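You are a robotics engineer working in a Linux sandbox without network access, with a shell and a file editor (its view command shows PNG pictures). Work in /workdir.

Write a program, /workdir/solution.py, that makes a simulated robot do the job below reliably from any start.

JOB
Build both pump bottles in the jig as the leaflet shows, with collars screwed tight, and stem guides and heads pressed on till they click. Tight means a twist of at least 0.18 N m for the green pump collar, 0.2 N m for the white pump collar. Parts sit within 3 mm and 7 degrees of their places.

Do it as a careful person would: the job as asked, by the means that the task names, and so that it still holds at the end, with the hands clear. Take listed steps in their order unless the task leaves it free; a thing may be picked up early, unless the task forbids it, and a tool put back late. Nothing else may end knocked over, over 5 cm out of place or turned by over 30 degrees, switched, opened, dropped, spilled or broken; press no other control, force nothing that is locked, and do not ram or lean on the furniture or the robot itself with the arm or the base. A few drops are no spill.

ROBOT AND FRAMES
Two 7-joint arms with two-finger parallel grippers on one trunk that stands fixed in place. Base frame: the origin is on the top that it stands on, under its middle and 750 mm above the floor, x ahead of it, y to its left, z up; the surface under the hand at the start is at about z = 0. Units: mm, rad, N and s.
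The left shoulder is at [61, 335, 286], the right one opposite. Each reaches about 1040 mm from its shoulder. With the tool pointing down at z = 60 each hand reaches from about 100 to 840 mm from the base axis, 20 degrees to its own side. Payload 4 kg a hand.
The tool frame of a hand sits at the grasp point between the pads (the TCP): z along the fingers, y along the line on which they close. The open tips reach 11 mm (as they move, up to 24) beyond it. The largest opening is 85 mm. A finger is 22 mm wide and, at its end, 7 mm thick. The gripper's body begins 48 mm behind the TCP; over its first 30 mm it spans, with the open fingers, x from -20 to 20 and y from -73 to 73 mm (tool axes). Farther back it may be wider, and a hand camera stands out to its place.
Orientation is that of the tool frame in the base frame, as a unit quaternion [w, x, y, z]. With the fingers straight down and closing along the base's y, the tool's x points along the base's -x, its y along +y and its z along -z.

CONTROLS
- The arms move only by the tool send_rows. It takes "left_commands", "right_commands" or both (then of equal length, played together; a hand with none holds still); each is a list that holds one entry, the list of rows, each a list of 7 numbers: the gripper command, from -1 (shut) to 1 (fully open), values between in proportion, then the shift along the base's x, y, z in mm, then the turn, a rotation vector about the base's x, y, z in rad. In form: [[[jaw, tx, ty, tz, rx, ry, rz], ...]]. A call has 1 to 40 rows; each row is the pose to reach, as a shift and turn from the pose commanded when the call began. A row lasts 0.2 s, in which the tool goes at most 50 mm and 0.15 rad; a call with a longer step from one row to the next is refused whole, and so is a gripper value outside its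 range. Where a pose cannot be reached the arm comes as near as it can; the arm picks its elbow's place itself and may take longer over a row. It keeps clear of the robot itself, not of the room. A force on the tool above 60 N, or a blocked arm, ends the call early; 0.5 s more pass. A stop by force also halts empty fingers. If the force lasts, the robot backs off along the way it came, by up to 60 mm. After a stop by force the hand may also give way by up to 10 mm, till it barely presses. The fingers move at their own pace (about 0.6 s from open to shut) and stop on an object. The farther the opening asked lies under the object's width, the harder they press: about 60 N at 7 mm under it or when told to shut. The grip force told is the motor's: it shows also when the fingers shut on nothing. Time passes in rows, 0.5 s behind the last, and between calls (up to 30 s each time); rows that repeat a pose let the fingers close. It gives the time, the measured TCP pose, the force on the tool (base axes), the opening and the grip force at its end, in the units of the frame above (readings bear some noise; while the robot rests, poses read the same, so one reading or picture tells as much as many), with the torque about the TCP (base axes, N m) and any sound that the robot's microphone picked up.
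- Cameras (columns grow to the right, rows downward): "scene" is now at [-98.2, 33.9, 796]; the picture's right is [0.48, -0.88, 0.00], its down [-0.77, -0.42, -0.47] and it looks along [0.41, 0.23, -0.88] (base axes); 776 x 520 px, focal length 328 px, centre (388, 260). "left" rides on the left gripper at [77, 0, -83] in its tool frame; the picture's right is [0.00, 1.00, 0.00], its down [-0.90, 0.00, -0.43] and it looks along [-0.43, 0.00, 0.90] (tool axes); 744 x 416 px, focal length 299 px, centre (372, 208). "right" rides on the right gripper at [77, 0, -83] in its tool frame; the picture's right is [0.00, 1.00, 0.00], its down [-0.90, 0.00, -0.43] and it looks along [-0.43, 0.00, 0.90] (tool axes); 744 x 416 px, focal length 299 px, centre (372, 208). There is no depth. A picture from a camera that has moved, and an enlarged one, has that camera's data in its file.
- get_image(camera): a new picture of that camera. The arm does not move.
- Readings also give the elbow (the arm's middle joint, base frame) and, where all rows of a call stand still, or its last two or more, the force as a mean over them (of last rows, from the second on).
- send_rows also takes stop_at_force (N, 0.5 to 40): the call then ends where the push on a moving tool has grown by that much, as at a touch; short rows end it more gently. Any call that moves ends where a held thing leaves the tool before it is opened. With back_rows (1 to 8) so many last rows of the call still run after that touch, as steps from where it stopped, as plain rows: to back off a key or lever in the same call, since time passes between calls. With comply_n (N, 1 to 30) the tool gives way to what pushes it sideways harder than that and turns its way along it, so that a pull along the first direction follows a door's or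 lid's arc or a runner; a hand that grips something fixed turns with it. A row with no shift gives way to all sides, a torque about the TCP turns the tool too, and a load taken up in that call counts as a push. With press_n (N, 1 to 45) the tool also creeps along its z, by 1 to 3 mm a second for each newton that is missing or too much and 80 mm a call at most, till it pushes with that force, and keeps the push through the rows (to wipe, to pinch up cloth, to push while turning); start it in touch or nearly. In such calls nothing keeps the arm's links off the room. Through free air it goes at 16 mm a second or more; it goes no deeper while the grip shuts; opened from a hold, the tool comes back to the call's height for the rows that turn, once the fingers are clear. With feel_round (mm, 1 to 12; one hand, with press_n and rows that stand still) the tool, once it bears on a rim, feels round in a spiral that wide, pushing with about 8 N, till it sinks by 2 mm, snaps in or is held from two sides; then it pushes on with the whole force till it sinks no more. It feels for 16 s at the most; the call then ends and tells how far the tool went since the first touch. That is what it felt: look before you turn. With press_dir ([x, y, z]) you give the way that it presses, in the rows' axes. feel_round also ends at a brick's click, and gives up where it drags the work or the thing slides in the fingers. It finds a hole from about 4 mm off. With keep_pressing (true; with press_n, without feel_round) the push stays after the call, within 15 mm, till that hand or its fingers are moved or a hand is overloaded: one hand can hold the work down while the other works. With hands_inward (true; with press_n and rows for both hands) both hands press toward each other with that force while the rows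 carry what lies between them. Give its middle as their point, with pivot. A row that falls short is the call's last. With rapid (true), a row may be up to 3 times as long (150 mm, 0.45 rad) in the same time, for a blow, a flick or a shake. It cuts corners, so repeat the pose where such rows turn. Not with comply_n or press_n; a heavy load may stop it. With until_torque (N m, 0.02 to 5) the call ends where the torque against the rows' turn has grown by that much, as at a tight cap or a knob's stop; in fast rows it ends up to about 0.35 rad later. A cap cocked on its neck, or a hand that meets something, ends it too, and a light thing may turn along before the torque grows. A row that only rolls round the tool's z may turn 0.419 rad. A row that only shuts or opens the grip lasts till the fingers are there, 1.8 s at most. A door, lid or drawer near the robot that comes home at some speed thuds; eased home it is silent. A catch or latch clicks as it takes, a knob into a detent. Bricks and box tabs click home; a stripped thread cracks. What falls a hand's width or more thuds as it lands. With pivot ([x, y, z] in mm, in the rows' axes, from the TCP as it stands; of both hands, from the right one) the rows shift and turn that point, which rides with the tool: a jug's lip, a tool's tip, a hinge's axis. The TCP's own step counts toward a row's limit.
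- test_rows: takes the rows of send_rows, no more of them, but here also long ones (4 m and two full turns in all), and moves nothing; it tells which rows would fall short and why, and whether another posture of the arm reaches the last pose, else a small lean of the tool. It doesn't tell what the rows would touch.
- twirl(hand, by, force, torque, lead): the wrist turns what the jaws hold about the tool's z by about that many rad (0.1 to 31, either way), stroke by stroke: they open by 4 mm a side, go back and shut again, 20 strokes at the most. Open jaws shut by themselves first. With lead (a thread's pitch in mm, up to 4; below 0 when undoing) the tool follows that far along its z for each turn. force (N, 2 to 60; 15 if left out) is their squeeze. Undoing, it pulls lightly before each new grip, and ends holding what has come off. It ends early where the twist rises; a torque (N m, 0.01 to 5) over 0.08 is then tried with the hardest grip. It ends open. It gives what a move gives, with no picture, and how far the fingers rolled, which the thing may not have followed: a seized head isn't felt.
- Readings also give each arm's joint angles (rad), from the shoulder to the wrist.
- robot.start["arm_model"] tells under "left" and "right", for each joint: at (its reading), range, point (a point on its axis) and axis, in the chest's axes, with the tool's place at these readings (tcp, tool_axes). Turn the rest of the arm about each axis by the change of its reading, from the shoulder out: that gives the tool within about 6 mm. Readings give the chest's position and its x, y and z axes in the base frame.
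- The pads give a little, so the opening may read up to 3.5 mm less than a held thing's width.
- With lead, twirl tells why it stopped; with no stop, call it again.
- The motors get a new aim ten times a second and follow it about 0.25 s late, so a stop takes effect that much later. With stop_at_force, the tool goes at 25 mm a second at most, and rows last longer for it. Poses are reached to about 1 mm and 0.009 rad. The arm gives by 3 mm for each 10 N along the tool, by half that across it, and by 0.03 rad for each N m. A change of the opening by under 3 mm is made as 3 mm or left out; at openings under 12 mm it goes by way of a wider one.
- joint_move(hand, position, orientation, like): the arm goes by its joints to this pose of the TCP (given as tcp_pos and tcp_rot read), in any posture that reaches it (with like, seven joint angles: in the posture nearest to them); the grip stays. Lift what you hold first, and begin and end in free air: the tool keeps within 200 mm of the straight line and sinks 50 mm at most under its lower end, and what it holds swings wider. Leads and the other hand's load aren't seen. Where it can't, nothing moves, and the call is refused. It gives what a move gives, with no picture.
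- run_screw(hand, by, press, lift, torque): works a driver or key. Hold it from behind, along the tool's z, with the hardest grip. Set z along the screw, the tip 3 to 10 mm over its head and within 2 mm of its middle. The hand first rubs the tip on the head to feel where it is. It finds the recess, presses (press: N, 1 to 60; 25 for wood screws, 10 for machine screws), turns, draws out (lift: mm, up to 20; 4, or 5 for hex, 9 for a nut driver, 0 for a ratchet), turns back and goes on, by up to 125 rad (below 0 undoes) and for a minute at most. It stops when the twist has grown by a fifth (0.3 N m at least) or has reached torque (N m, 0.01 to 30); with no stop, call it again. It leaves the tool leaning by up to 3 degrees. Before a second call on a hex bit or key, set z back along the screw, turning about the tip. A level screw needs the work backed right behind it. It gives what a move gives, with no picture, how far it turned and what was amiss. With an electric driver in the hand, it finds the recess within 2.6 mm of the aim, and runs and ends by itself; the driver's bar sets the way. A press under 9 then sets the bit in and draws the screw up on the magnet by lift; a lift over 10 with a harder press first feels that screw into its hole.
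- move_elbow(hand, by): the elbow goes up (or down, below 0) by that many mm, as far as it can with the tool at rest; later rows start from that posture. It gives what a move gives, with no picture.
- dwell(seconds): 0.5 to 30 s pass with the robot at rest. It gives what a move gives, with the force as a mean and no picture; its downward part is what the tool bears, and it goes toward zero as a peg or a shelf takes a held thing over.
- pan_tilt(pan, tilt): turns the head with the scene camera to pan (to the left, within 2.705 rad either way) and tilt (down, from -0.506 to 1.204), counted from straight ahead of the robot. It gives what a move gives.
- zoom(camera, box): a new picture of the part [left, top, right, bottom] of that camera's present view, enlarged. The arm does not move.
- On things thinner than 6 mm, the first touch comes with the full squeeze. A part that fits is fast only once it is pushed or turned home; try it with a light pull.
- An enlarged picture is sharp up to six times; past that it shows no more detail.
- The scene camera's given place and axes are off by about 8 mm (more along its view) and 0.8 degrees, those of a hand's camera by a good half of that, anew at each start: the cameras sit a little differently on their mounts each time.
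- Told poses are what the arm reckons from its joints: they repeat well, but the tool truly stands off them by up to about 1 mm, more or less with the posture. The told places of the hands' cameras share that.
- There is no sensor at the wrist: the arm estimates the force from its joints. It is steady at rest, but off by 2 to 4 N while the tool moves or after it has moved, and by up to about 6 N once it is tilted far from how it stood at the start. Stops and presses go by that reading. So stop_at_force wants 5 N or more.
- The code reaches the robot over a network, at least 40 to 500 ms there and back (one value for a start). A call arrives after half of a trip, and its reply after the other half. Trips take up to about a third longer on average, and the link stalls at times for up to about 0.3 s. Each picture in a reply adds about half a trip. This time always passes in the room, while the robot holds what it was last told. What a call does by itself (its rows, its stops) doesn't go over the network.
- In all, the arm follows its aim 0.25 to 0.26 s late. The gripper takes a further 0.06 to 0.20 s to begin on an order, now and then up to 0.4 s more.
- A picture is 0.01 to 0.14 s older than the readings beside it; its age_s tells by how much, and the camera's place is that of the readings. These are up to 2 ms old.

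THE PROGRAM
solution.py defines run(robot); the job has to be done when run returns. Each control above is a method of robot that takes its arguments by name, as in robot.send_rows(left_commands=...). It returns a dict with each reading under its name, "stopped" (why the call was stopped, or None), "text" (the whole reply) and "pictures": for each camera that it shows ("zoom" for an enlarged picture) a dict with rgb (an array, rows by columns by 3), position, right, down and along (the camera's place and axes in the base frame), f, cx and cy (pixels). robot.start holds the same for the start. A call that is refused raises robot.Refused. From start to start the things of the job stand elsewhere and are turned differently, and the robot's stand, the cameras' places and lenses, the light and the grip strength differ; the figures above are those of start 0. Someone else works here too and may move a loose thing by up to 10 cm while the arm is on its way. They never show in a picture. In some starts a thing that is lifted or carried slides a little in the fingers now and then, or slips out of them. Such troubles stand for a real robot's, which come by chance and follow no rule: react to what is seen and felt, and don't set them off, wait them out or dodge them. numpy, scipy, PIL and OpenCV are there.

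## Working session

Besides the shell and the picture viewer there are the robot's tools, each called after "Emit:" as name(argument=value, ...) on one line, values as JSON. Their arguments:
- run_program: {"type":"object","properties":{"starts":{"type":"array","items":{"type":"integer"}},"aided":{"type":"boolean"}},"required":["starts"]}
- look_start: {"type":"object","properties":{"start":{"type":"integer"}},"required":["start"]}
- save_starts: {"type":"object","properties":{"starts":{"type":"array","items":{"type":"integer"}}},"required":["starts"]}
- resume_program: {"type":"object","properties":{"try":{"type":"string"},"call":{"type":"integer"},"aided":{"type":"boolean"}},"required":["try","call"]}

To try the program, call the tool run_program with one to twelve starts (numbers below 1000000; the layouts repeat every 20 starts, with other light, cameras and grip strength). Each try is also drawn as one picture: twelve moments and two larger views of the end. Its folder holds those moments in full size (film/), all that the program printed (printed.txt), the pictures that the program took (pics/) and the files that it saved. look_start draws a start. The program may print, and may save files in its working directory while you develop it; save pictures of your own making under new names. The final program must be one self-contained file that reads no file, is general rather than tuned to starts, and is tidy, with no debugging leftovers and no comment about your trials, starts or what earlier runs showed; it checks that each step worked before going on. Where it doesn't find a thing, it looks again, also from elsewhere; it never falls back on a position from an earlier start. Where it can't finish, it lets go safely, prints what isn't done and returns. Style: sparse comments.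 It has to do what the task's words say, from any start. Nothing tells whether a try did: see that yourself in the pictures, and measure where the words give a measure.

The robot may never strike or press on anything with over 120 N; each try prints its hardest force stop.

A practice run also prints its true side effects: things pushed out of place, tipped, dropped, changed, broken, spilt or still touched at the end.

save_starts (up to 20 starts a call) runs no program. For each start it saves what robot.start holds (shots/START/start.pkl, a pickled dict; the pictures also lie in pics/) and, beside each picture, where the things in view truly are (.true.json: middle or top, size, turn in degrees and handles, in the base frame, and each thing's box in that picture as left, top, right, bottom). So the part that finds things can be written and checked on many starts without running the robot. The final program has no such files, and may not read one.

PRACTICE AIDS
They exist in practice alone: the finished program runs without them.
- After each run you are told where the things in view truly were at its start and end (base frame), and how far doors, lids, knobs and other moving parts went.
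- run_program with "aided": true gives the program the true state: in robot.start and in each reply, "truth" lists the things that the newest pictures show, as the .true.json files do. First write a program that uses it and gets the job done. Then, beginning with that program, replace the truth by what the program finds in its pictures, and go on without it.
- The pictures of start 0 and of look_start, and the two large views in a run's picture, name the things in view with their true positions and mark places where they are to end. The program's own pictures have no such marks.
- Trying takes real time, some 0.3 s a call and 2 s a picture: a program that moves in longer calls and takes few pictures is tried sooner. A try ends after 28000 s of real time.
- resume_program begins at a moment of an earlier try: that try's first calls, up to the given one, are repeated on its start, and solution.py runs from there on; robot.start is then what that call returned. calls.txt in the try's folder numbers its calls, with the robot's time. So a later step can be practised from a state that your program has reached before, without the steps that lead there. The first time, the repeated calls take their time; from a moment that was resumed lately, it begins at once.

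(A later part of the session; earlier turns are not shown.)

```bash
cd /workdir && cat src/f_*.py
```

```text
# ---------------------------------------------------------------- choosing how to take a part and how to put it in

HOVER, SHOVE, APART, MEETING = 55., 95., 100., vec(350, 0, 370)
LYING, LEANING = (-np.pi / 2, np.pi / 2), (-2.4, -2, -1.2, -.8, -.4, .4, .8, 1.2, 2, 2.4, np.pi)


@dataclass
class Placing:
    cost: float
    start: tuple        # the pose and posture from which the hand first looks at the place
    foot: np.ndarray    # where the part is put, and its axes there
    axes: np.ndarray


@dataclass
class Plan:
    cost: float
    arm: Arm
    part: Part
    hold: Hold
    grip: tuple         # the tool's place and axes in the part's frame
    opening: float
    start: tuple        # the pose and posture from which the hand first looks at the part


def ball_grips(slants):
    """A ball can also be taken by a corner of the pads."""
    spin, slant, aside = grid(np.arange(24) * np.pi / 12, slants, [0, -7, 7]).reshape(-1, 3).T
    R = about(2, spin) @ TOOL_DOWN @ about(1, slant)
    p = (BALL.hold.levels[0] + 5) * UP - (tip_reach(BALL.width) - 5) * R[:, :, 2] + aside[:, None] * R[:, :, 0]
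    return p, R, 1 + 3 * abs(slant) + abs(aside) / 5


def grips(part, hold, slants):
    """Tool places and axes in a part's frame, and the cost of each."""
    slants, by_heel = sorted({sign * slant for slant in slants for sign in (-1, 1)}), hold is part.kind.heel
    if part.kind is BALL:
        return ball_grips(slants)
    axes = (part.flipped() if by_heel else part).R
    across = np.cross(UP, axes[:, 2]) if lean(axes[:, 2]) > .05 else vec(0, 1, 0)
    spins = [0, np.pi] if hold is HEAD.hold else np.arctan2(*(across @ axes)[1::-1]) + np.arange(24) * np.pi / 12
    spin, slant, rank, depth = grid(spins, slants, range(len(hold.levels)), [1.5, 3, 5]).reshape(-1, 4).T
    cos, sin = np.cos(slant) + 1e-9, abs(np.sin(slant)) + 1e-9
    height = np.take(hold.levels, rank.astype(int)) + depth * cos + PAD_HALF * sin - 5 * (cos + sin - 1)
    above = np.minimum(hold.top - height, PAD_HALF / sin)
    touch = above + np.minimum(depth / cos, PAD_HALF / sin)
    R = about(2, spin) @ TOOL_DOWN @ about(1, slant)
    p = height[:, None] * UP - (tip_reach(hold.width) - depth)[:, None] * R[:, :, 2]
    tilt = lean(-(axes @ R)[:, :, 2])
    cost = 1.5 * abs(slant) + .7 * tilt + .3 * rank + np.maximum(12 - touch, 0) / 10 + np.maximum(4 - depth - above * cos, 0) / 2
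    useful = (touch > 5) & (tilt < 1.15) & ((slant != 0) | (depth == 3))
    if by_heel:
        p, R, cost = part.kind.height * UP + p @ about(0, np.pi), about(0, np.pi) @ R, cost + tilt - 1.5 * abs(slant)
        useful &= R[:, 2, 0] < .3       # the camera must leave the part's top to the other hand
    return p[useful], R[useful], cost[useful]


def finger_room(p, R, gaps, solids):
    """The least room round the fingers, at these openings and on their way in."""
    tips = np.concatenate([finger_points(gap) for gap in gaps] + [finger_points(gaps[0]) - 25 * UP])
    return clearance(p[:, None] + tips @ R.swapaxes(1, 2), 0, solids, 8.)


def tried_before(arm, R):
    """The cost of tool axes like those with which the arm has just failed."""
    return sum(2 * ((R * tried).sum((1, 2)) > 2.7) for tried in arm.failed)


def outlook(p, R, lowest, ceiling, back):
    """A pose over p where what hangs lowest under the tool clears the ceiling, drawn back so that the camera looks down."""
    p = p - back * unit(R[..., 0] * vec(1, 1, 0))
    return p + np.maximum(ceiling - lowest - p[..., 2], 0)[..., None] * UP


def lowest(R, points):
    return (R[..., 2, :] @ points.T).min(-1)


def rest_height(kind, p, R):
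    """How far down a part can be brought by a tool at p with axes R in its frame."""
    if kind not in (BALL, SPRING, PISTON):
        return kind.rest
    return max(kind.rest, MOUTH + 1.5 - p[2] - lowest(R, finger_points(kind.width)))


def into_pump(kind, axis, spout_axes):
    """A goal: for any grip, the feet and axes with which a part may end in a pump, and their costs."""
    slants = (0, -.2, .2) if kind is BALL else (0,)
    turns = np.concatenate([about(2, np.arange(24) * np.pi / 12) @ about(1, slant) for slant in slants])
    turns = spout_axes[None] if kind is HEAD else turns
    return lambda grip: (np.tile(vec(*axis, rest_height(kind, *grip)), (len(turns), 1)), turns, 3 * lean(turns[:, :, 2]))


def onto_table(kind, spots, costs, slants=None):
    """A goal: on one of these spots, at one of the slants; without any, upright if the part can stand, or else lying."""
    slants = slants or (LYING if kind is CHAMBER else (0,))
    spot, slant, roll = grid(range(len(spots)), slants, np.arange(12) * np.pi / 6).reshape(-1, 3).T
    spot = spot.astype(int)

    def goal(grip):
        turns = about(2, roll) @ about(1, slant) @ about(2, np.arctan2(grip[1][0, 1], grip[1][1, 1]))
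        feet = spots[spot] - turns[:, :, 2] * vec(1, 1, 0) * kind.height / 2 - lowest(turns, np.concatenate(kind.pieces))[:, None] * UP
        tips = (feet + turns @ grip[0])[:, 2] + lowest(turns @ grip[1], finger_points(kind.width))
        drop = np.maximum(.5 - tips, 0)
        return feet + drop[:, None] * UP, turns, costs[spot] + 2 * drop + 99 * (drop > 8)
    return goal


def held_out(taker):
    """A goal: in mid-air, with the top toward the other arm."""
    azimuth, rise = grid(np.sign(SHOULDER[taker.side][1]) * vec(1, 1.57, 2.15), [-.6, 0, .6, 1.2]).reshape(-1, 2).T
    axes = heading(azimuth) * np.cos(rise)[:, None] + np.outer(np.sin(rise), UP)
    turns = (swing(UP, axes)[:, None] @ about(2, np.arange(12) * np.pi / 6)).reshape(-1, 3, 3)
    return lambda grip: (MEETING - turns @ grip[0] - 40 * turns[:, :, 2], turns, np.zeros(len(turns)))


def placing(arm, kind, grip, goal, ceiling, solids, posture):
    """The best way to bring a part so gripped to a goal, coming from this posture; None if there is none."""
    feet, turns, cost = goal(grip)
    p, R = feet + turns @ grip[0], turns @ grip[1]
    below = lowest(R, (np.concatenate(kind.pieces) - grip[0]) @ grip[1])
    first = outlook(p, R, below, ceiling, 45)
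    u, reach = arm.paths(np.stack([first, outlook(p, R, below, ceiling - 12, 0), p]), R, kind.width + 10, solids)
    cost = cost + reach + .15 * abs(u - posture).max(1)
    for j in cheapest(cost, 1)[0]:
        return Placing(cost[j], (first[j], R[j], u[j]), feet[j], turns[j])


def plans(arm, part, hold, slants, goal, ceiling, solids, at_goal):
    """Some of the arm's best ways to take a part so that it can be brought to a goal."""
    grip_p, grip_R, cost = grips(part, hold, slants)
    p, R = part.foot + grip_p @ part.R.T, part.R @ grip_R
    openings = hold.width + vec(13, 7, 4.2)
    room = np.array([finger_room(p, R, [gap, hold.width], solids) for gap in openings])
    squeeze = vec(0, .4, 1.5)[:, None] + np.maximum(5 - room, 0) / 3 + np.maximum(1.8 - room, 0) + 2 * np.maximum(.5 - room, 0)
    cost, narrow = cost + squeeze.min(0) + tried_before(arm, R), squeeze.argmin(0)
    free = np.flatnonzero(room.max(0) > -.6)
    if not len(free):
        return
    hover = p - HOVER * R[:, :, 2]
    first = outlook(hover, R, lowest(R, finger_points(openings[0])), ceiling, 80)
    lifted = p + (ceiling - part.lowest()) * UP
    u, reach = arm.paths(np.stack([first, hover, p, lifted])[:, free], R[free], openings[0], solids)
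    cost = cost[free] + reach + .15 * abs(u - arm.joints()).max(1)
    found = 0
    for k in cheapest(cost, 300)[0]:
        i = free[k]
        onward = placing(arm, part.kind, (grip_p[i], grip_R[i]), goal, ceiling, at_goal, u[k])
        if onward:
            yield Plan(cost[k] + onward.cost, arm, part, hold, (grip_p[i], grip_R[i]), openings[narrow[i]], (first[i], R[i], u[k]))
            found += 1
            if found == 10:
                return


def handovers(giver, taker, goal, ceiling, solids, at_goal):
    """Ways to pass a part on toward a goal: the cost, where the giver offers it, where the taker starts, and its grip."""
    kind, grasp = giver.held.kind, giver.grasp()
    feet, turns, _ = held_out(taker)(grasp)

    def side_of(arm, grip, gap):
        p, R = feet + turns @ grip[0], turns @ grip[1]
        (u,), (cost,) = arm.all_paths(np.stack([p - APART * R[:, :, 2], p]), R, gap, solids, [0.])
        return p, R, u, cost, arm.spheres(*forward(arm.side, u[-1]), gap)
    offer_p, offer_R, offer_u, offer_cost, (centres, sizes) = side_of(giver, grasp, giver.gap)
    for slant in kind.hold.slants[:4]:
        grip_p, grip_R, grip_cost = grips(Part(kind, giver.held.colour), kind.hold, [slant])
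        room = finger_room(grip_p, grip_R, [kind.width + 13, kind.width], finger_boxes(*grasp, giver.gap))
        grip_cost = grip_cost + np.maximum(6 - room, 0) / 2 + 99 * (room < .5)
        for i in cheapest(grip_cost, 6)[0]:
            grip = grip_p[i], grip_R[i]
            p, R, u, cost, (X, radii) = side_of(taker, grip, kind.width + 13)
            cost = cost + offer_cost + tightness((norm(X[:, :, None] - centres[:, None]) - radii[:, None] - sizes).min((1, 2)) - 10)
            for j in cheapest(cost, 1)[0]:
                onward = placing(taker, kind, grip, goal, ceiling, at_goal, u[-1, j])
                yield (grip_cost[i] + cost[j] + (onward.cost if onward else 20), (offer_p[j], offer_R[j], offer_u[-1, j]),
                       (p[j] - APART * R[j, :, 2], R[j], u[0, j]), grip)


def level_rolls(slants, count):
    """Tool axes with the fingers level, by slant and then clockwise all round."""
    slant, roll = grid(slants, np.arange(count) * -2 * np.pi / count).reshape(-1, 2).T
    return about(2, roll) @ about(1, slant) @ TOOL_DOWN


def shoves(arm, part, ceiling, solids):
    """The arm's best way, if any, to push a part into the open with the back of a finger."""
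    R = level_rolls([0, -.4, .4, -.8, .8], 24)
    way, X = R[:, :, 1], part.points()
    p = part.middle() + (((X - part.middle()) @ way.T).min(0) - 19)[:, None] * way - tip_reach(0) * R[:, :, 2]
    p[:, 2] = part.lowest() + 2 - lowest(R, finger_points(0))
    steps = np.linspace(0, SHOVE, 12)[:, None, None] * way
    room = np.min([finger_room(p + step, R, [0], solids) for step in steps], 0)
    lane = clearance(X[::8] + steps[:, :, None] + UP, 0, solids).min(0)
    open_ground = clearance(X[::8] + steps[-1, :, None], 0, solids[1:], 40.)
    first = outlook(p, R, lowest(R, finger_points(0)), ceiling, 0)
    u, cost = arm.paths(np.stack([first, p, p + steps[-1]]), R, 0, solids)
    cost += 2 * lean(-R[:, :, 2]) + (40 - open_ground) / 10 + 99 * ((room < 1) | (lane < -1.5)) + tried_before(arm, R)
    for j in cheapest(cost, 1)[0]:
        yield cost[j], arm, part, (first[j], R[j], u[j]), p[j]


# ---------------------------------------------------------------- choosing how to screw a collar on

COLLAR_GAP, PITCH, ROLLS = 40., 4., 32


def wrench_place(axis, foot, R):
    """Where the tool is when it has these axes and grips a collar with its foot at that height."""
    return vec(*axis, foot + 9) - (tip_reach(COLLAR.width) - 6) * R[..., 2]


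def descents(arm, p, R, gap, ceiling, solids):
    """Ways straight down to these poses: where they start, and for each swivel their postures and costs."""
    first = outlook(p, R, lowest(R, finger_points(gap)), ceiling - 6, 0)
    u, cost = arm.all_paths(np.stack([first, p]), R, gap, solids, np.linspace(-.9, .9, 7))
    room = finger_room(p, R, [gap], solids)
    return first, u, cost + 99 * (room < 2) + (8 - room) / 6 + tried_before(arm, R)


def wary(radii):
    """The robot wants more room between its two elbows than their size asks for."""
    return radii + 6 * (radii > 55)


def screwings(holder, turner, axis, ceiling, solids):
    """Pairs of a hold on a bottle's body and a stroke on its collar, with their costs."""
    hold_R = level_rolls(np.outer([-1, 1], [.75, .83, .92, 1.05]).ravel(), 72)
    turn_R = level_rolls([0, -.2, .2, -.4, .4, -.6, .6], ROLLS)
    hold_p = vec(*axis, 58) - 9 * hold_R[:, :, 2]
    hold_first, hold_u, hold_cost = descents(holder, hold_p, hold_R, 85, ceiling, solids)
    turn_first, turn_u, turn_cost = descents(turner, wrench_place(axis, COLLAR.seat, turn_R), turn_R, COLLAR_GAP, ceiling, solids)
    turn_cost = turn_cost + 2 * lean(-turn_R[:, :, 2])
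    free = turn_cost < 99
    p, R, elbow, wrist = forward(turner.side, turn_u.swapaxes(1, 2)[free])
    X, radii = turner.spheres(p, R, elbow, wrist, COLLAR_GAP)
    tips = p[..., None, :] + finger_points(COLLAR_GAP)[::3] @ R.swapaxes(-1, -2)
    X, radii = np.concatenate([X, tips], -2), np.r_[wary(radii), np.zeros(tips.shape[-2])]
    steps = np.arange(2, 8)
    for k, i in zip(*cheapest(hold_cost + 99 * (not free.any()), 150)):
        centres, sizes = holder.spheres(*forward(holder.side, hold_u[k, -1, i]), 60)
        room = ((cdist(X.reshape(-1, 3), centres) - wary(sizes)).min(1).reshape(X.shape[:-1]) - radii).min((1, 2))
        cost = turn_cost.copy()
        cost[free] += 1.3 * tightness(room)
        cost = cost.reshape(len(cost), -1, ROLLS)
        worst = np.maximum.accumulate([np.roll(cost, -n, -1) for n in range(steps[-1] + 1)])[steps]
        worst = worst.reshape(len(steps), *free.shape) + 8 / steps[:, None, None]
        for n, m, j in zip(*cheapest(worst, 1)):
            yield (hold_cost[k, i] + worst[n, m, j], holder, (hold_first[i], hold_R[i], hold_u[k, 0, i]), hold_p[i],
                   (turn_first[j], turn_R[j], turn_u[m, 0, j]), steps[n] * 2 * np.pi / ROLLS)
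```

```bash
cd /workdir && cat src/g_*.py
```

```text
# ---------------------------------------------------------------- finding the way round the work

COLOURS = ('blue', 'green'), ('brown', 'white')
SMALL_PARTS, TALL_PARTS, PATCH = vec(70, -195, 0), vec(60, 175, 0), vec(150, 125)
PEGS = (-100, 5.5, 14), (-60, 4.2, 19), (-20, 8, 19), (100, 4, 19)


class Pump:
    """A socket of the jig and what has been put into it."""

    def __init__(self, glass, trim, socket):
        self.glass, self.trim = glass, trim
        self.parts = {SOCKET: Part(SOCKET, glass, socket.copy())}
        self.axis = socket[:2].copy()
        self.turned, self.twist, self.tight = 0., 0., False

    def model(self, kind):
        colours = {BOTTLE: self.glass, CHAMBER: 'cream', PISTON: 'cream', BALL: 'steel', SPRING: 'steel'}
        return Part(kind, colours.get(kind, self.trim), bare=CHAMBER_BARE * (kind is CHAMBER))

    def fitted(self, kind, axes):
        """The part as it looks when it has just been put in."""
        foot = vec(*self.axis, kind.rest if kind is COLLAR else kind.seat)
        return Part(kind, self.model(kind).colour, foot, axes, {CHAMBER: CHAMBER_BARE, PISTON: 32.}.get(kind, 0.))

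    def shift(self, shift):
        self.axis = self.axis + shift[:2]
        for part in self.parts.values():
            part.foot = part.foot + shift


class Bench:
    """Both arms, and what is known of the things round them."""

    def __init__(self, robot):
        self.robot, self.readings = robot, dict(robot.start)
        self.arms = [Arm(robot, side, self.readings) for side in SHOULDER]
        self.left, self.right = self.arms
        self.fixed = [block((-300, -1200, -200), (1200, 1200, 0)), Rod(vec(0, 0, 0), vec(0, 0, 130), 65),
                      Rod(vec(0, 0, 0), vec(-40, 0, 850), 45)]
        self.fixed += [Rod(s * vec(1, 1, 0), s + 30 * UP, 58) for s in SHOULDER.values()]
        self.fittings, self.loose, self.pumps, self.pedestals = {}, [], [], []
        self.last_seen, self.fallen, self.vacated = {}, set(), []
        self.jig_doubted = False

    def other(self, arm):
        return self.arms[arm is self.left]

    def known(self):
        return self.loose + [part for pump in self.pumps for part in pump.parts.values() if part.kind is not SOCKET]

    def ceiling(self):
        """The height over which things are carried."""
        return max([141] + [part.points()[:, 2].max() for part in self.known()]) + 18

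    def solids(self, arm=None, without=()):
        things = self.fixed + [s for group in self.fittings.values() for s in group]
        things += [s for part in self.known() if part not in without for s in part.solids()]
        return things + (self.other(arm).solids() if arm else [])

    def make_way(self, arm):
        self.other(arm).park(self.solids(self.other(arm)))

    def set_jig(self, sockets):
        self.sockets, self.jig = sockets, sockets.mean(0) * vec(1, 1, 0)
        along = unit(sockets[0] - sockets[1])
        self.jig_axes = np.stack([np.cross(along, UP), along, UP], 1)
        self.spout_axes = self.jig_axes @ about(2, np.pi / 2)
        self.fittings['jig'] = [Box(self.jig + UP * JIG_TOP / 2, self.jig_axes, (50.5, 90.5, JIG_TOP / 2))]

    def find_jig(self):
        """Finds the jig, the wall and the leaflet roughly, with the head's camera."""
        view = View(self.robot.start['pictures']['scene'])
        pan, tilt = self.readings['head pan, tilt']
        for turned in (0, .35, -.35, None):
            sockets = find_rings(view, vec(300, 100, 0), 500, 2.)
            if sockets is not None:
                break
            if turned is None:
                raise Trouble('the jig is not to be seen')
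            if not turned:
                for arm in self.arms:
                    arm.park(self.solids(arm))
            self.robot.pan_tilt(pan=pan + turned, tilt=tilt)
            view = View(self.robot.get_image(camera='scene')['pictures']['scene'])
        self.set_jig(sockets)
        self.borders = [(point - self.jig, inward) for _, point, inward in room_borders(view, self.jig)]
        self.fence()
        self.fittings['parts board'] = [block(self.jig + vec(-200, -400, 0), self.jig + vec(300, -90, 70))]
        self.fittings['rack'] = [block(self.jig + vec(-130, 90, 0), self.jig + vec(300, 400, 145))]

    def fence(self):
        """Keeps the arms off the wall, the leaflet and the unexplored side of the table."""
        (wall, into_wall), (leaflet, into_leaflet) = self.borders
        axes = np.stack([into_wall, np.cross(UP, into_wall), UP], 1)
        self.fittings['wall'] = [Box(self.jig + wall + 195 * into_wall, axes, (200, 1500, 1500))]
        axes = np.stack([into_leaflet, np.cross(UP, into_leaflet), UP], 1) @ about(1, .38)
        self.fittings['leaflet'] = [Box(self.jig + leaflet + axes @ vec(292, 0, 0), axes, (300, 900, 310))]
        self.fittings['clutter'] = [block((170, -1100, 0), (1100, self.jig[1] - 430, 270))]

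    def calibrate(self, arm):
        """Fits the camera's mounting and the jig's place to views of the two rings."""
        self.make_way(arm)
        views, edges = [], []
        roll = np.pi / 2 if arm is self.left else -np.pi / 2
        for way, shift in ((1, -115), (1, 55), (-1, 55), (-1, -115), (0, -80), (0, 30), (2, -30)):
            arm.vantage(self.jig + vec(0, shift, JIG_TOP), 235, UP, [way * roll], self.solids(arm))
            view = arm.look(self.jig + grid([-65, 65], [-105, 105], [JIG_TOP]).reshape(-1, 3) @ self.jig_axes.T)
            rough = find_rings(view, self.jig, 140, 1.)
            note('cal', arm.side, arm.p, arm.joints(), rough is not None)  #dbg
            if rough is None:
                continue
            views.append(view)
            edges.append([ring_edge(view, centre) for centre in rough])
            if len(views) >= 4:
                arm.first_view.correct(fit_rings(views[-4:], edges[-4:], rough)[1])
                sockets, correction, misfit = fit_rings(views[-4:], edges[-4:], rough, more=pad_misfit(arm.first_view, arm.first_gap))
                if misfit < .5 and abs(correction).max() < 25:
                    self.set_jig(sockets)
                    bare = sockets.mean(0) + grid([-44, -40, 40, 44], [-6, 0, 6], [0]).reshape(-1, 3) @ self.jig_axes.T
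                    arm.correction = correction
                    arm.cast = np.median([tones(view.rectified(bare)) for view in views], (0, 1)) * vec(0, 1, 1)
                    note('fit', sockets[:, :2].ravel(), correction, arm.cast, round(misfit, 3))  #dbg
                    return
        raise Trouble(f'the {arm.side} camera does not see the jig well')

    def follow_jig(self, arm):
        """Where there is doubt, looks whether the jig has been moved; what stands in it goes along."""
        if not self.jig_doubted:
            return
        self.jig_doubted = False
        self.make_way(arm)
        arm.vantage(self.jig + JIG_TOP * UP, 380, UP, ALL_ROUND[::4], self.solids(arm))
        view = arm.look(self.jig + grid([-200, 200], [-200, 200], [JIG_TOP]).reshape(-1, 3))
        rough = find_rings(view, self.jig, 230, 1.)
        if rough is not None:
            sockets, _, misfit = fit_rings([view], [[ring_edge(view, centre) for centre in rough]], rough, arm.correction)
            note('jig', sockets - self.sockets, misfit)  #dbg
            if misfit < .8 and norm(sockets - self.sockets).max() > 2:
                for pump, shift in zip(self.pumps, sockets - self.sockets):
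                    pump.shift(shift)
                self.set_jig(sockets)

    def views_of(self, arm, centre, half):
        """Pictures of a level patch from four sides."""
        self.make_way(arm)
        corners, views = centre + grid([-half[0], half[0]], [-half[1], half[1]], [0]).reshape(-1, 3), []
        for azimuth in np.radians([-45, 45, 135, -135]):
            arm.vantage(centre, max(2.6 * half[1], 230) + centre[2] / 2, unit(UP + .55 * heading(azimuth)), [0, np.pi], self.solids(arm))
            views.append(develop(arm.look(corners), centre))
        return views

    def find_board(self, views, centre):
        """Finds the parts board by its outline; the balls are looked for on its pedestals."""
        span = np.arange(-250, 250, 1.)
        X = grid(centre[0] + span, centre[1] + span, [BOARD_TOP])[:, :, 0]
        mask = (hull(views, 'not wood', X) > .6) & (clearance(X[..., None, :], 0, self.fittings['jig'] + self.fittings['leaflet']) > 5)
        mask = cv2.morphologyEx(np.uint8(mask), cv2.MORPH_OPEN, cv2.getStructuringElement(cv2.MORPH_ELLIPSE, (81, 81)))
        for contour in cv2.findContours(mask, cv2.RETR_EXTERNAL, cv2.CHAIN_APPROX_NONE)[0]:
            corners = cv2.boxPoints(cv2.minAreaRect(contour))[:, ::-1] + X[0, 0, :2]
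            short, long = sorted(np.diff(corners[:3], axis=0), key=norm)
            note('board', corners.mean(0), norm(long), norm(short), np.degrees(np.arctan2(long[1], long[0])))  #dbg
            if abs(norm(long) - 244) < 12 and abs(norm(short) - 124) < 12:
                middle, axes = vec(*corners.mean(0), 0), about(2, wrap(2 * np.arctan2(long[1], long[0])) / 2)
                places = {x: [middle + axes @ vec(x, y, 0) for y in (-35, 25)] for x, _, _ in PEGS}
                self.fittings['parts board'] = [Box(middle, axes, (122, 62, BOARD_TOP))]
                self.fittings['pegs'] = [Rod(foot, foot + top * UP, radius) for x, radius, top in PEGS for foot in places[x]]
                self.pedestals = [foot + BALL_FOOT * UP for foot in places[PEGS[0][0]]]
                return

    def find_rack(self):
        """Places the rack by the chambers that hang in it."""
        feet = [part.foot * vec(1, 1, 0) for part in self.loose if part.kind is CHAMBER and lean(part.R[:, 2]) < .2]
        if len(feet) == 2 and abs(norm(feet[0] - feet[1]) - 70) < 4:
            along, middle = unit(feet[0] - feet[1]), (feet[0] + feet[1]) / 2
            axes = np.stack([np.cross(along, UP), along, UP], 1)
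            self.fittings['rack'] = [Box(middle + (RACK_TOP - 3) * UP, axes, (30, 70, 3))]
            self.fittings['rack posts'] = [Box(middle + axes @ vec(0, y, 62), axes, (28, 6, 62)) for y in (-62, 62)]
        elif feet and 'rack posts' not in self.fittings:
            self.fittings['rack'] = [Rod(foot, foot + RACK_TOP * UP, 45) for foot in feet]

    def screens(self, without=()):
        boxes = self.fittings['jig'] + (self.fittings['rack'] if 'rack posts' in self.fittings else [])
        return boxes + [box for part in self.known() if part not in without for box in part.screens()]

    def missing(self, *kinds):
        """Models of the parts of these kinds whose place is not known."""
        models = [pump.model(kind) for pump in self.pumps for kind in ORDER]
        for part in self.known() + [arm.held for arm in self.arms if arm.held]:
            models.remove(next(model for model in models if str(model) == str(part)))
        return [model for model in models if model.kind in kinds]

    def at_place(self, part):
        return [other for other in self.loose if norm(other.middle() - part.middle()) < 5]

    def forget(self, part):
        """Notes that a loose part is no longer at its place."""
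        self.loose = [other for other in self.loose if other not in self.at_place(part)]
        self.last_seen[part.kind] = part.middle()
        self.vacated.append(part)

    def suspicion(self, part):
        """How often such a part has been found gone from this place."""
        return sum(other.kind is part.kind and norm(other.middle() - part.middle()) < 8 for other in self.vacated)

    def survey(self, centre, kinds, tumbled=False):
        """Looks over a patch of the table for the missing parts of some kinds, and for those that have left it."""
        tall = tumbled or BOTTLE in kinds or CHAMBER in kinds
        arm = self.left if centre[1] > self.jig[1] - 60 else self.right
        views = self.views_of(arm, vec(*centre[:2], 70 if tall else 15), PATCH)
        for part in self.loose:
            screens = self.screens([part])
            if (abs(part.middle() - centre)[:2] < PATCH).all() and (support(part, views, screens)[1] > 15).sum() > 2:
                if rating(refined(part, views, screens), views, screens) < .3 and part.kind is not BALL:
                    note('gone', part, part.foot)  #dbg
                    self.forget(part)
                    kinds = [*kinds, part.kind]
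        if self.missing(BALL) and BALL in kinds:
            self.find_board(views, centre)
            self.find_balls(views)
        low, high = vec(*centre[:2] - PATCH - 45, 1), vec(*centre[:2] + PATCH + 45, 200 if tumbled else 146 if tall else 64)
        for group in ([CHAMBER], [kind for kind in ORDER if kind not in (CHAMBER, BALL)]):
            solids = self.fixed + [solid for name in ('jig', 'wall', 'leaflet') for solid in self.fittings[name]]
            solids += [solid for part in self.known() for solid in part.solids()]
            found = search(self.missing(*set(group) & set(kinds)), views, low, high, solids, self.screens(), tumbled)
            self.admit([part for part in found if self.borne(part, solids)])
            self.find_rack()
        if tumbled and self.missing(BALL) and BALL in kinds:
            self.find_strays(views, centre)

    def borne(self, part, solids):
        """Whether a part so placed would neither stick in something nor float."""
        X = part.points()
        stuck = min(clearance(X, 0, solids), part.lowest()) < -3.5
        return not stuck and (part.lowest() < CHAMBER_FOOT + 3 or clearance(X, 0, self.solids()) < 3)

    def admit(self, found):
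        """Takes the likeliest of the parts found for the missing ones."""
        for part in found:
            part.score -= .15 * self.suspicion(part)
        self.found = found  #dbg
        for part in sorted(found, key=lambda part: -part.score + .3 * (part.kind is SPRING)):
            wanted = str(part) in map(str, self.missing(part.kind))
            if wanted and part.score > .45 and not any(overlap(part, other) or overlap(other, part) for other in self.loose):
                note('found', part, part.foot, part.R[:, 2], round(part.score, 2))  #dbg
                self.loose.append(part)

    def find_balls(self, views):
        screens = self.screens()
        for part in [refined(Part(BALL, 'steel', foot), views, screens) for foot in self.pedestals]:
            note('ball', part.foot, rating(part, views, screens))  #dbg
            likely = rating(part, views, screens) >= .25 * self.suspicion(part)
            if self.missing(BALL) and likely and not any(overlap(part, other) for other in self.loose):
                self.loose.append(part)

    def find_strays(self, views, centre):
        """Looks for balls that have rolled over the table, the board or the jig."""
        X = vec(*centre[:2], BALL.height / 2) + grid(*[np.arange(-half, half, 1.5) for half in PATCH + 60], [0]).reshape(-1, 3)
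        for name, top in (('parts board', BOARD_TOP), ('jig', JIG_TOP)):
            X[clearance(X[:, None], 0, self.fittings[name]) < 0] += top * UP
        X = X[clearance(X[:, None], 0, self.solids()) > 2.5]
        scores, found = ball_scores(views, X, self.screens()), []
        for _ in range(5):
            near = norm(X - X[scores.argmax()]) < 10
            middle = np.average(X[near], 0, np.maximum(scores[near] - .8 * scores.max(), 1e-9))
            found.append(Part(BALL, 'steel', middle - BALL.height / 2 * UP))
            found[-1].score, scores[near] = 1.8 * min(scores.max(), .5), 0
        note('strays', [(part.foot, round(part.score, 2)) for part in found])  #dbg
        self.admit(found)

    def hunt(self, kind, patches=8):
        """Looks for the missing parts of a kind, where one was last seen and then farther round."""
        usual, opposite = self.jig + ([TALL_PARTS, SMALL_PARTS] if kind in (BOTTLE, CHAMBER) else [SMALL_PARTS, TALL_PARTS])
        centres = [self.last_seen.get(kind, usual), usual, self.jig + vec(30, 0, 0)]
        centres += [usual + shift for shift in (vec(-130, 0, 0), vec(130, 0, 0), (usual - self.jig) * vec(0, .6, 0))]
        centres += [opposite, self.jig + vec(-130, 60, 0)]
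        for k, centre in enumerate(centres[:patches]):
            if self.missing(kind):
                try:
                    self.survey(centre, [kind], k > 0 or kind in self.fallen)
                except Trouble as trouble:
                    print(trouble)

    def free_spots(self, near):
        """A few bare places on the table with room round them and away from the pumps, and their costs."""
        X = self.jig + grid(np.arange(-80, 201, 20), np.arange(-340, 100, 20), [0]).reshape(-1, 3)
        room = clearance(X[:, None] + 3 * UP, 0, self.solids()[1:], 70.)
        apart = np.min([norm(X[:, :2] - pump.axis) for pump in self.pumps], 0)
        cost = (70 - room) / 10 + np.maximum(150 - apart, 0) / 20 + norm((X - near)[:, :2]) / 150 + 99 * (room < 35)
        chosen = []
        for i in cheapest(cost, 200)[0]:
            if len(chosen) < 4 and all(norm(X[i] - X[k]) > 70 for k in chosen):
                chosen.append(i)
        return X[chosen], cost[chosen]

    def explore(self):
        self.find_jig()
        self.calibrate(self.right)
        self.pumps = [Pump(glass, trim, socket) for (glass, trim), socket in zip(COLOURS, self.sockets)]
        self.survey(self.jig + SMALL_PARTS, ORDER[2:])
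        self.calibrate(self.left)
        self.survey(self.jig + TALL_PARTS, ORDER[:2])
```

```bash
cd /workdir && sed -n 1,300p src/h_*.py
```

```text
# ---------------------------------------------------------------- moving parts about

LANDMARKS = {BOTTLE: [SOCKET], CHAMBER: [BOTTLE], BALL: [CHAMBER], SPRING: [CHAMBER], PISTON: [CHAMBER],
             COLLAR: [CHAMBER, PISTON], GUIDE: [PISTON, COLLAR], HEAD: [PISTON, GUIDE]}
OFFSETS = grid(*[np.arange(-28, 29) * .25] * 2, [0]).reshape(-1, 3)
PUSHES = 10, 17, 24, 31, 38, 45, 45
TIGHT = .32
ATTEMPTS = 7


class Hopeless(Exception):
    """The job cannot be finished."""


class Handler(Bench):
    attempt, upset = 0, False

    def go(self, arm, p, R, u):
        if not arm.travel(p, R, u, self.solids(arm)):
            raise Trouble(f'the {arm.side} arm finds no free way')

    def study(self, arm, parts, margin):
        X = np.concatenate([part.points() for part in parts])
        return develop(arm.look(np.concatenate([X + margin * way for way in CIRCLE[::12]])), parts[0].middle())

    def carrier(self):
        return next((arm for arm in self.arms if arm.held), None)

    def rise(self, arm):
        """Goes straight up till the fingers and what they hold are above everything."""
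        low = arm.holding().lowest() if arm.held else arm.p[2] + lowest(arm.R, finger_points(arm.gap))
        if low < self.ceiling() - 1:
            arm.line(arm.p + (self.ceiling() - low) * UP, step=30.)

    def options(self, part, slants, goal, near=()):
        """The ways to take a part and bring it to a goal; either end of a lying spring may come first."""
        ways = [part] + [part.flipped()] * bool(part.kind is SPRING and lean(part.R[:, 2]) > 1)
        solids = self.solids(None, [part]), self.solids(None, [part, *near])
        for arm in self.arms:
            for way in ways:
                for plan in plans(arm, way, part.kind.hold, slants, goal, self.ceiling(), *solids):
                    plan.cost += .6 * (not self.other(arm).parked())
                    yield plan

    def ways_in(self, part, pump):
        """Plans that bring a part straight into a pump; one that is pressed or screwed on has to be gripped square."""
        slants = part.kind.hold.slants
        if slants is SQUARE and lean(part.R[:, 2]) > .1:
            return []
        return list(self.options(part, slants, into_pump(part.kind, pump.axis, self.spout_axes), pump.parts.values()))

    def ways_round(self, part, pump):
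        """Plans that take a fallen part by its heel, so that the other hand can have its top."""
        heel, solids = part.kind.heel, self.solids(None, [part])
        for arm in self.arms if heel and lean(part.R[:, 2]) > 1.1 else []:
            for plan in plans(arm, part, heel, heel.slants, held_out(self.other(arm)), self.ceiling(), solids, solids):
                plan.cost += 4 + norm(SHOULDER[self.other(arm).side][:2] - pump.axis) / 300
                yield plan

    def take(self, options):
        """Picks a part up by the cheapest of the plans; returns the arm."""
        plan = min(options, key=lambda plan: plan.cost)
        arm, part, kind = plan.arm, plan.part, plan.part.kind
        self.make_way(arm)
        arm.failed.append(plan.start[1])
        arm.grip(plan.opening)
        self.go(arm, *plan.start)
        views = [self.study(arm, [part], 20)]
        p, R = part.foot + part.R @ plan.grip[0], part.R @ plan.grip[1]
        arm.move(p - HOVER * R[:, 2], R)
        views.append(self.study(arm, [part], 12))
        listed, screens = self.at_place(part)[0], self.screens(self.at_place(part))
        seen = refined(part, views, screens)
        note('take', part, arm.side, 'cost %.1f slant %.2f' % (plan.cost, lean(-plan.grip[1][:, 2])), plan.opening, seen.foot, difference(seen, part), round(rating(seen, views, screens), 2))  #dbg
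        if rating(seen, views, screens) < .42:
            arm.failed.pop()
            self.forget(part)
            raise Trouble(f'the {part} is not where it was')
        if kind.cavity and kind.mouth: note('   rims', sharpness(seen, views, screens), sharpness(refined(seen.flipped(), views, screens), views, screens))  #dbg
        listed.foot, listed.R = seen.foot, seen.R
        p, R = seen.foot + seen.R @ plan.grip[0], seen.R @ plan.grip[1]
        if finger_room(p[None], R[None], [plan.opening], self.solids(None, [listed])) < -1.5:
            raise Trouble(f'the {part} has to be taken another way')
        self.reach(arm, p, R, part)
        arm.clasp(seen, plan.hold)
        self.forget(seen)
        self.fallen.add(kind)
        arm.holding()
        arm.line(arm.p + 25 * UP, step=6.)
        self.rise(arm)
        arm.holding()
        return arm

    def reach(self, arm, p, R, part):
        """Brings the open fingers round a part, the last stretch by feel."""
        arm.move(p - 32 * R[:, 2], R)
        if arm.touch(p, 3.) and norm(arm.p - p) > 2:
            raise Trouble(f'the fingers met something on their way to the {part}')

    def hand_over(self, giver, pump):
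        """Passes a part that is held by its heel to the other hand; returns that arm."""
        taker, kind = self.other(giver), giver.held.kind
        self.make_way(giver)
        options = list(handovers(giver, taker, into_pump(kind, pump.axis, self.spout_axes), self.ceiling(),
                                 self.solids(), self.solids(None, pump.parts.values())))
        if not options:
            raise Trouble(f'the {giver.held} cannot be passed to the other hand')
        cost, offer, start, grip = min(options, key=lambda option: option[0])
        note('hand over', giver.held, giver.side, round(cost, 1), offer[0], offer[1][:, 2], start[1][:, 2], grip[0])  #dbg
        self.go(giver, *offer)
        self.examine(giver, [])
        taker.grip(kind.width + 13)
        self.go(taker, *start)
        part = giver.holding()
        try:
            self.reach(taker, part.foot + part.R @ grip[0], part.R @ grip[1], part)
            taker.clasp(part, kind.hold)
            note('   forces', giver.read('ft_force'), taker.read('ft_force'), giver.gap)  #dbg
        finally:
            empty, hold = (giver, kind.heel) if taker.holds() else (taker, kind.hold)
            empty.held = None
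            empty.grip(hold.width + 13)
            empty.line(empty.p - APART * empty.R[:, 2], step=20.)
        taker.holding()
        return taker

    def bring(self, arm, goals, near=()):
        """Carries the held part to where the camera overlooks the first goal it can reach; returns how it is to be put there."""
        for goal in goals:
            way = placing(arm, arm.held.kind, arm.grasp(), goal, self.ceiling(), self.solids(None, near), arm.joints())
            if way:
                self.make_way(arm)
                self.go(arm, *way.start)
                return way
        raise Trouble(f'the {arm.held} cannot be put down with this grip')

    def examine(self, arm, marks):
        """A picture of the marks and of any held part, whose place in the hand it measures."""
        if not arm.held:
            return self.study(arm, marks, 7)
        view = self.study(arm, marks + [arm.holding()], 7)
        p, R = view.hand
        part = in_hand(arm.held.carried(p, R), view)
        arm.held = part.carried(-R.T @ p, R.T)
        view.screens += part.screens()
        return view

    def set_down(self, arm):
        """Puts the held part on a free spot of the table."""
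        spots = self.free_spots(arm.p)
        way = self.bring(arm, [onto_table(arm.held.kind, *spots, slants) for slants in (None, LYING, LEANING)])
        self.examine(arm, [])
        p, R = arm.pose_for(way.foot, way.axes)
        arm.move(vec(*p[:2], arm.p[2]), R)
        arm.move(p + 30 * UP)
        arm.touch(p - 4 * UP, 2.)
        note('   set down', arm.held, arm.holding().foot, way.foot, way.axes[:, 2])  #dbg
        if arm.holding().foot[2] > way.foot[2] + 8:
            self.fittings.setdefault('unknown', []).append(Rod(arm.holding().middle() * vec(1, 1, 0), arm.holding().foot, 20))
            raise Trouble(f'something lies under the {arm.held}')
        part = arm.release()
        part.foot[2] -= part.lowest()
        self.last_seen[part.kind] = part.middle()
        if abs(np.sin(2 * lean(way.axes[:, 2]))) < .1:
            self.loose.append(part)
        self.rise(arm)

    def shove(self, options):
        """Pushes a part along the table by the cheapest of the plans, and looks where it has gone."""
        cost, arm, part, start, p = min(options, key=lambda option: option[0])
        note('shove', part, cost, arm.side, start[1][:, 1:].T)  #dbg
        self.make_way(arm)
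        arm.failed.append(start[1])
        arm.grip(0)
        self.go(arm, *start)
        way = start[1][:, 1]
        if arm.touch(p, 5.) and norm(arm.p - p) > 3:
            raise Trouble(f'the fingers met something on their way to the {part}')
        arm.touch(arm.p + SHOVE * way, 5.)
        self.forget(part)
        self.last_seen[part.kind] += arm.p - p
        self.fallen.add(part.kind)
        arm.line(arm.p - 8 * way)
        self.rise(arm)
        self.hunt(part.kind)

    def rearrange(self, parts):
        """Moves one of the parts to open ground, pushing it if it cannot be gripped; returns whether there was a way."""
        options = [plan for part in parts for plan in self.options(part, ANY, onto_table(part.kind, *self.free_spots(part.foot)))]
        if options:
            self.set_down(self.take(options))
            return True
        options = [option for part in parts for arm in self.arms for option in shoves(arm, part, self.ceiling(), self.solids(None, [part]))]
        if options:
            self.shove(options)
        return bool(options)

    def part_arms(self):
        """Where both arms are out, parks the one that can go first."""
        for arm in self.arms:
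            if not (self.left.parked() or self.right.parked()):
                with suppress(Trouble):
                    self.make_way(arm)

    def recover(self):
        """Gets both hands into free air, and notes where a part was lost."""
        for arm in sorted(self.arms, key=lambda arm: -arm.p[2]):
            arm.call('dwell', seconds=.5)
            arm.resync()
            if arm.held and not arm.holds():
                self.last_seen[arm.held.kind], arm.held = arm.p, None
            if not arm.held and arm.read('grasp_force') > 4:
                arm.ease()
                arm.grip(min(arm.gap + 14, 85))
            self.rise(arm)
        self.part_arms()
        self.upset = False

    def persist(self, step, *arguments, attempts=ATTEMPTS):
        """Repeats a step till it works, getting the hands clear in between; returns whether it did."""
        for arm in self.arms:
            arm.failed = []
        for attempt in range(attempts):
            self.attempt = attempt
            try:
                if self.upset:
                    self.recover()
                step(*arguments)
                return True
            except (Trouble, self.robot.Refused, ValueError, cv2.error) as trouble:
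                print(trouble)
                note('TROUBLE', '' if isinstance(trouble, Trouble) else traceback.format_exc())  #dbg
                self.upset = True
        return False


# ---------------------------------------------------------------- the job

class Job(Handler):

    def sight(self, arm, pump, kinds):
        """Measures where the pump's axis is, stepping aside if the hand hides it."""
        marks, screens = [pump.parts[kind] for kind in kinds], self.screens(pump.parts.values())
        views = [self.examine(arm, marks)]

        def hidden():
            return sum(len(mark.outline(view, screens)[0]) for mark in marks for view in views) < 45
        if hidden():
            p, sides = arm.p, arm.p + np.outer([70, -70], arm.R[:, 1])
            cost = arm.paths(np.stack([[p, p], sides]), np.stack([arm.R] * 2), arm.gap, self.solids(arm))[1]
            for side in sides[cheapest(cost + sides[:, :2].sum(1) / 500, 1)]:
                arm.move(side)
                views.append(self.examine(arm, marks))
                arm.move(p)
        shift, score = level_shift(marks, views, screens, 5, .02)
        note('   sight', shift, round(score, 2), pump.axis + shift[:2], [sum(len(mark.outline(view, screens)[0]) for mark in marks) for view in views])  #dbg
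        if hidden():
            return
        if score < .5:
            self.jig_doubted = True
            raise Trouble(f'the {marks[0]} is not where it was')
        pump.shift(shift * (.4 if BOTTLE in kinds else 1))

    def feel_in(self, arm, pump, axes, pecks):
        """Lowers the held part into the pump; where it lands on an edge, it tries the likeliest other places."""
        kind, axis = arm.held.kind, vec(*pump.axis, 0)
        rest = rest_height(kind, *arm.grasp())

        def lower():
            arm.touch(arm.p + (rest - 2.5 * (rest == kind.rest) - arm.holding().foot[2]) * UP, 1.2)
            return arm.holding().foot[2] < rest + 2.5
        arm.move(*arm.pose_for(axis + (self.ceiling() - 10) * UP, axes))
        likely = (1 + (norm(OFFSETS) ** 2 + (OFFSETS @ arm.R[:, 1]) ** 2) / 2) ** -2
        errors, height = [np.zeros(3)], kind.entry
        for _ in range(pecks):
            aim = OFFSETS[likely.argmax()] - np.mean(errors, 0)
            arm.move(*arm.pose_for(axis + aim + height * UP, axes))
            entered, part = lower(), arm.holding()
            landed, height = (part.middle() - axis) * vec(1, 1, 0), min(part.foot[2] + 3, kind.entry + 3)
            note('   felt', aim[:2], landed[:2], round(part.foot[2], 1), arm.read('ft_force'))  #dbg
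            if not entered and kind in (CHAMBER, COLLAR):
                arm.wobble(axis + landed + NECK * UP)
                note('   wobbled', arm.holding().foot - axis, arm.read('ft_force'))  #dbg
                sunk = arm.holding().foot[2]
                entered = sunk < rest + 2.5 or (sunk < part.foot[2] - 3 and lower())
                if not entered:
                    arm.line(arm.p + (height - arm.holding().foot[2]) * UP, step=10.)
            if entered and (kind not in (GUIDE, HEAD) or self.press_on(arm, pump)):
                return True
            likely = likely * (1 - .9 * np.exp(-.5 * (norm(OFFSETS - landed) / (.5 + .15 * norm(landed))) ** 2))
            errors.append(landed - aim)
        return False

    def press_on(self, arm, pump):
        """Presses the held part on, with a fresh grip if it has slid; returns False for a head that has missed its stem."""
        for _ in range(2):
            clicked, missed = self.press(arm)
            if clicked or missed:
                return clicked
            part = arm.release()
```

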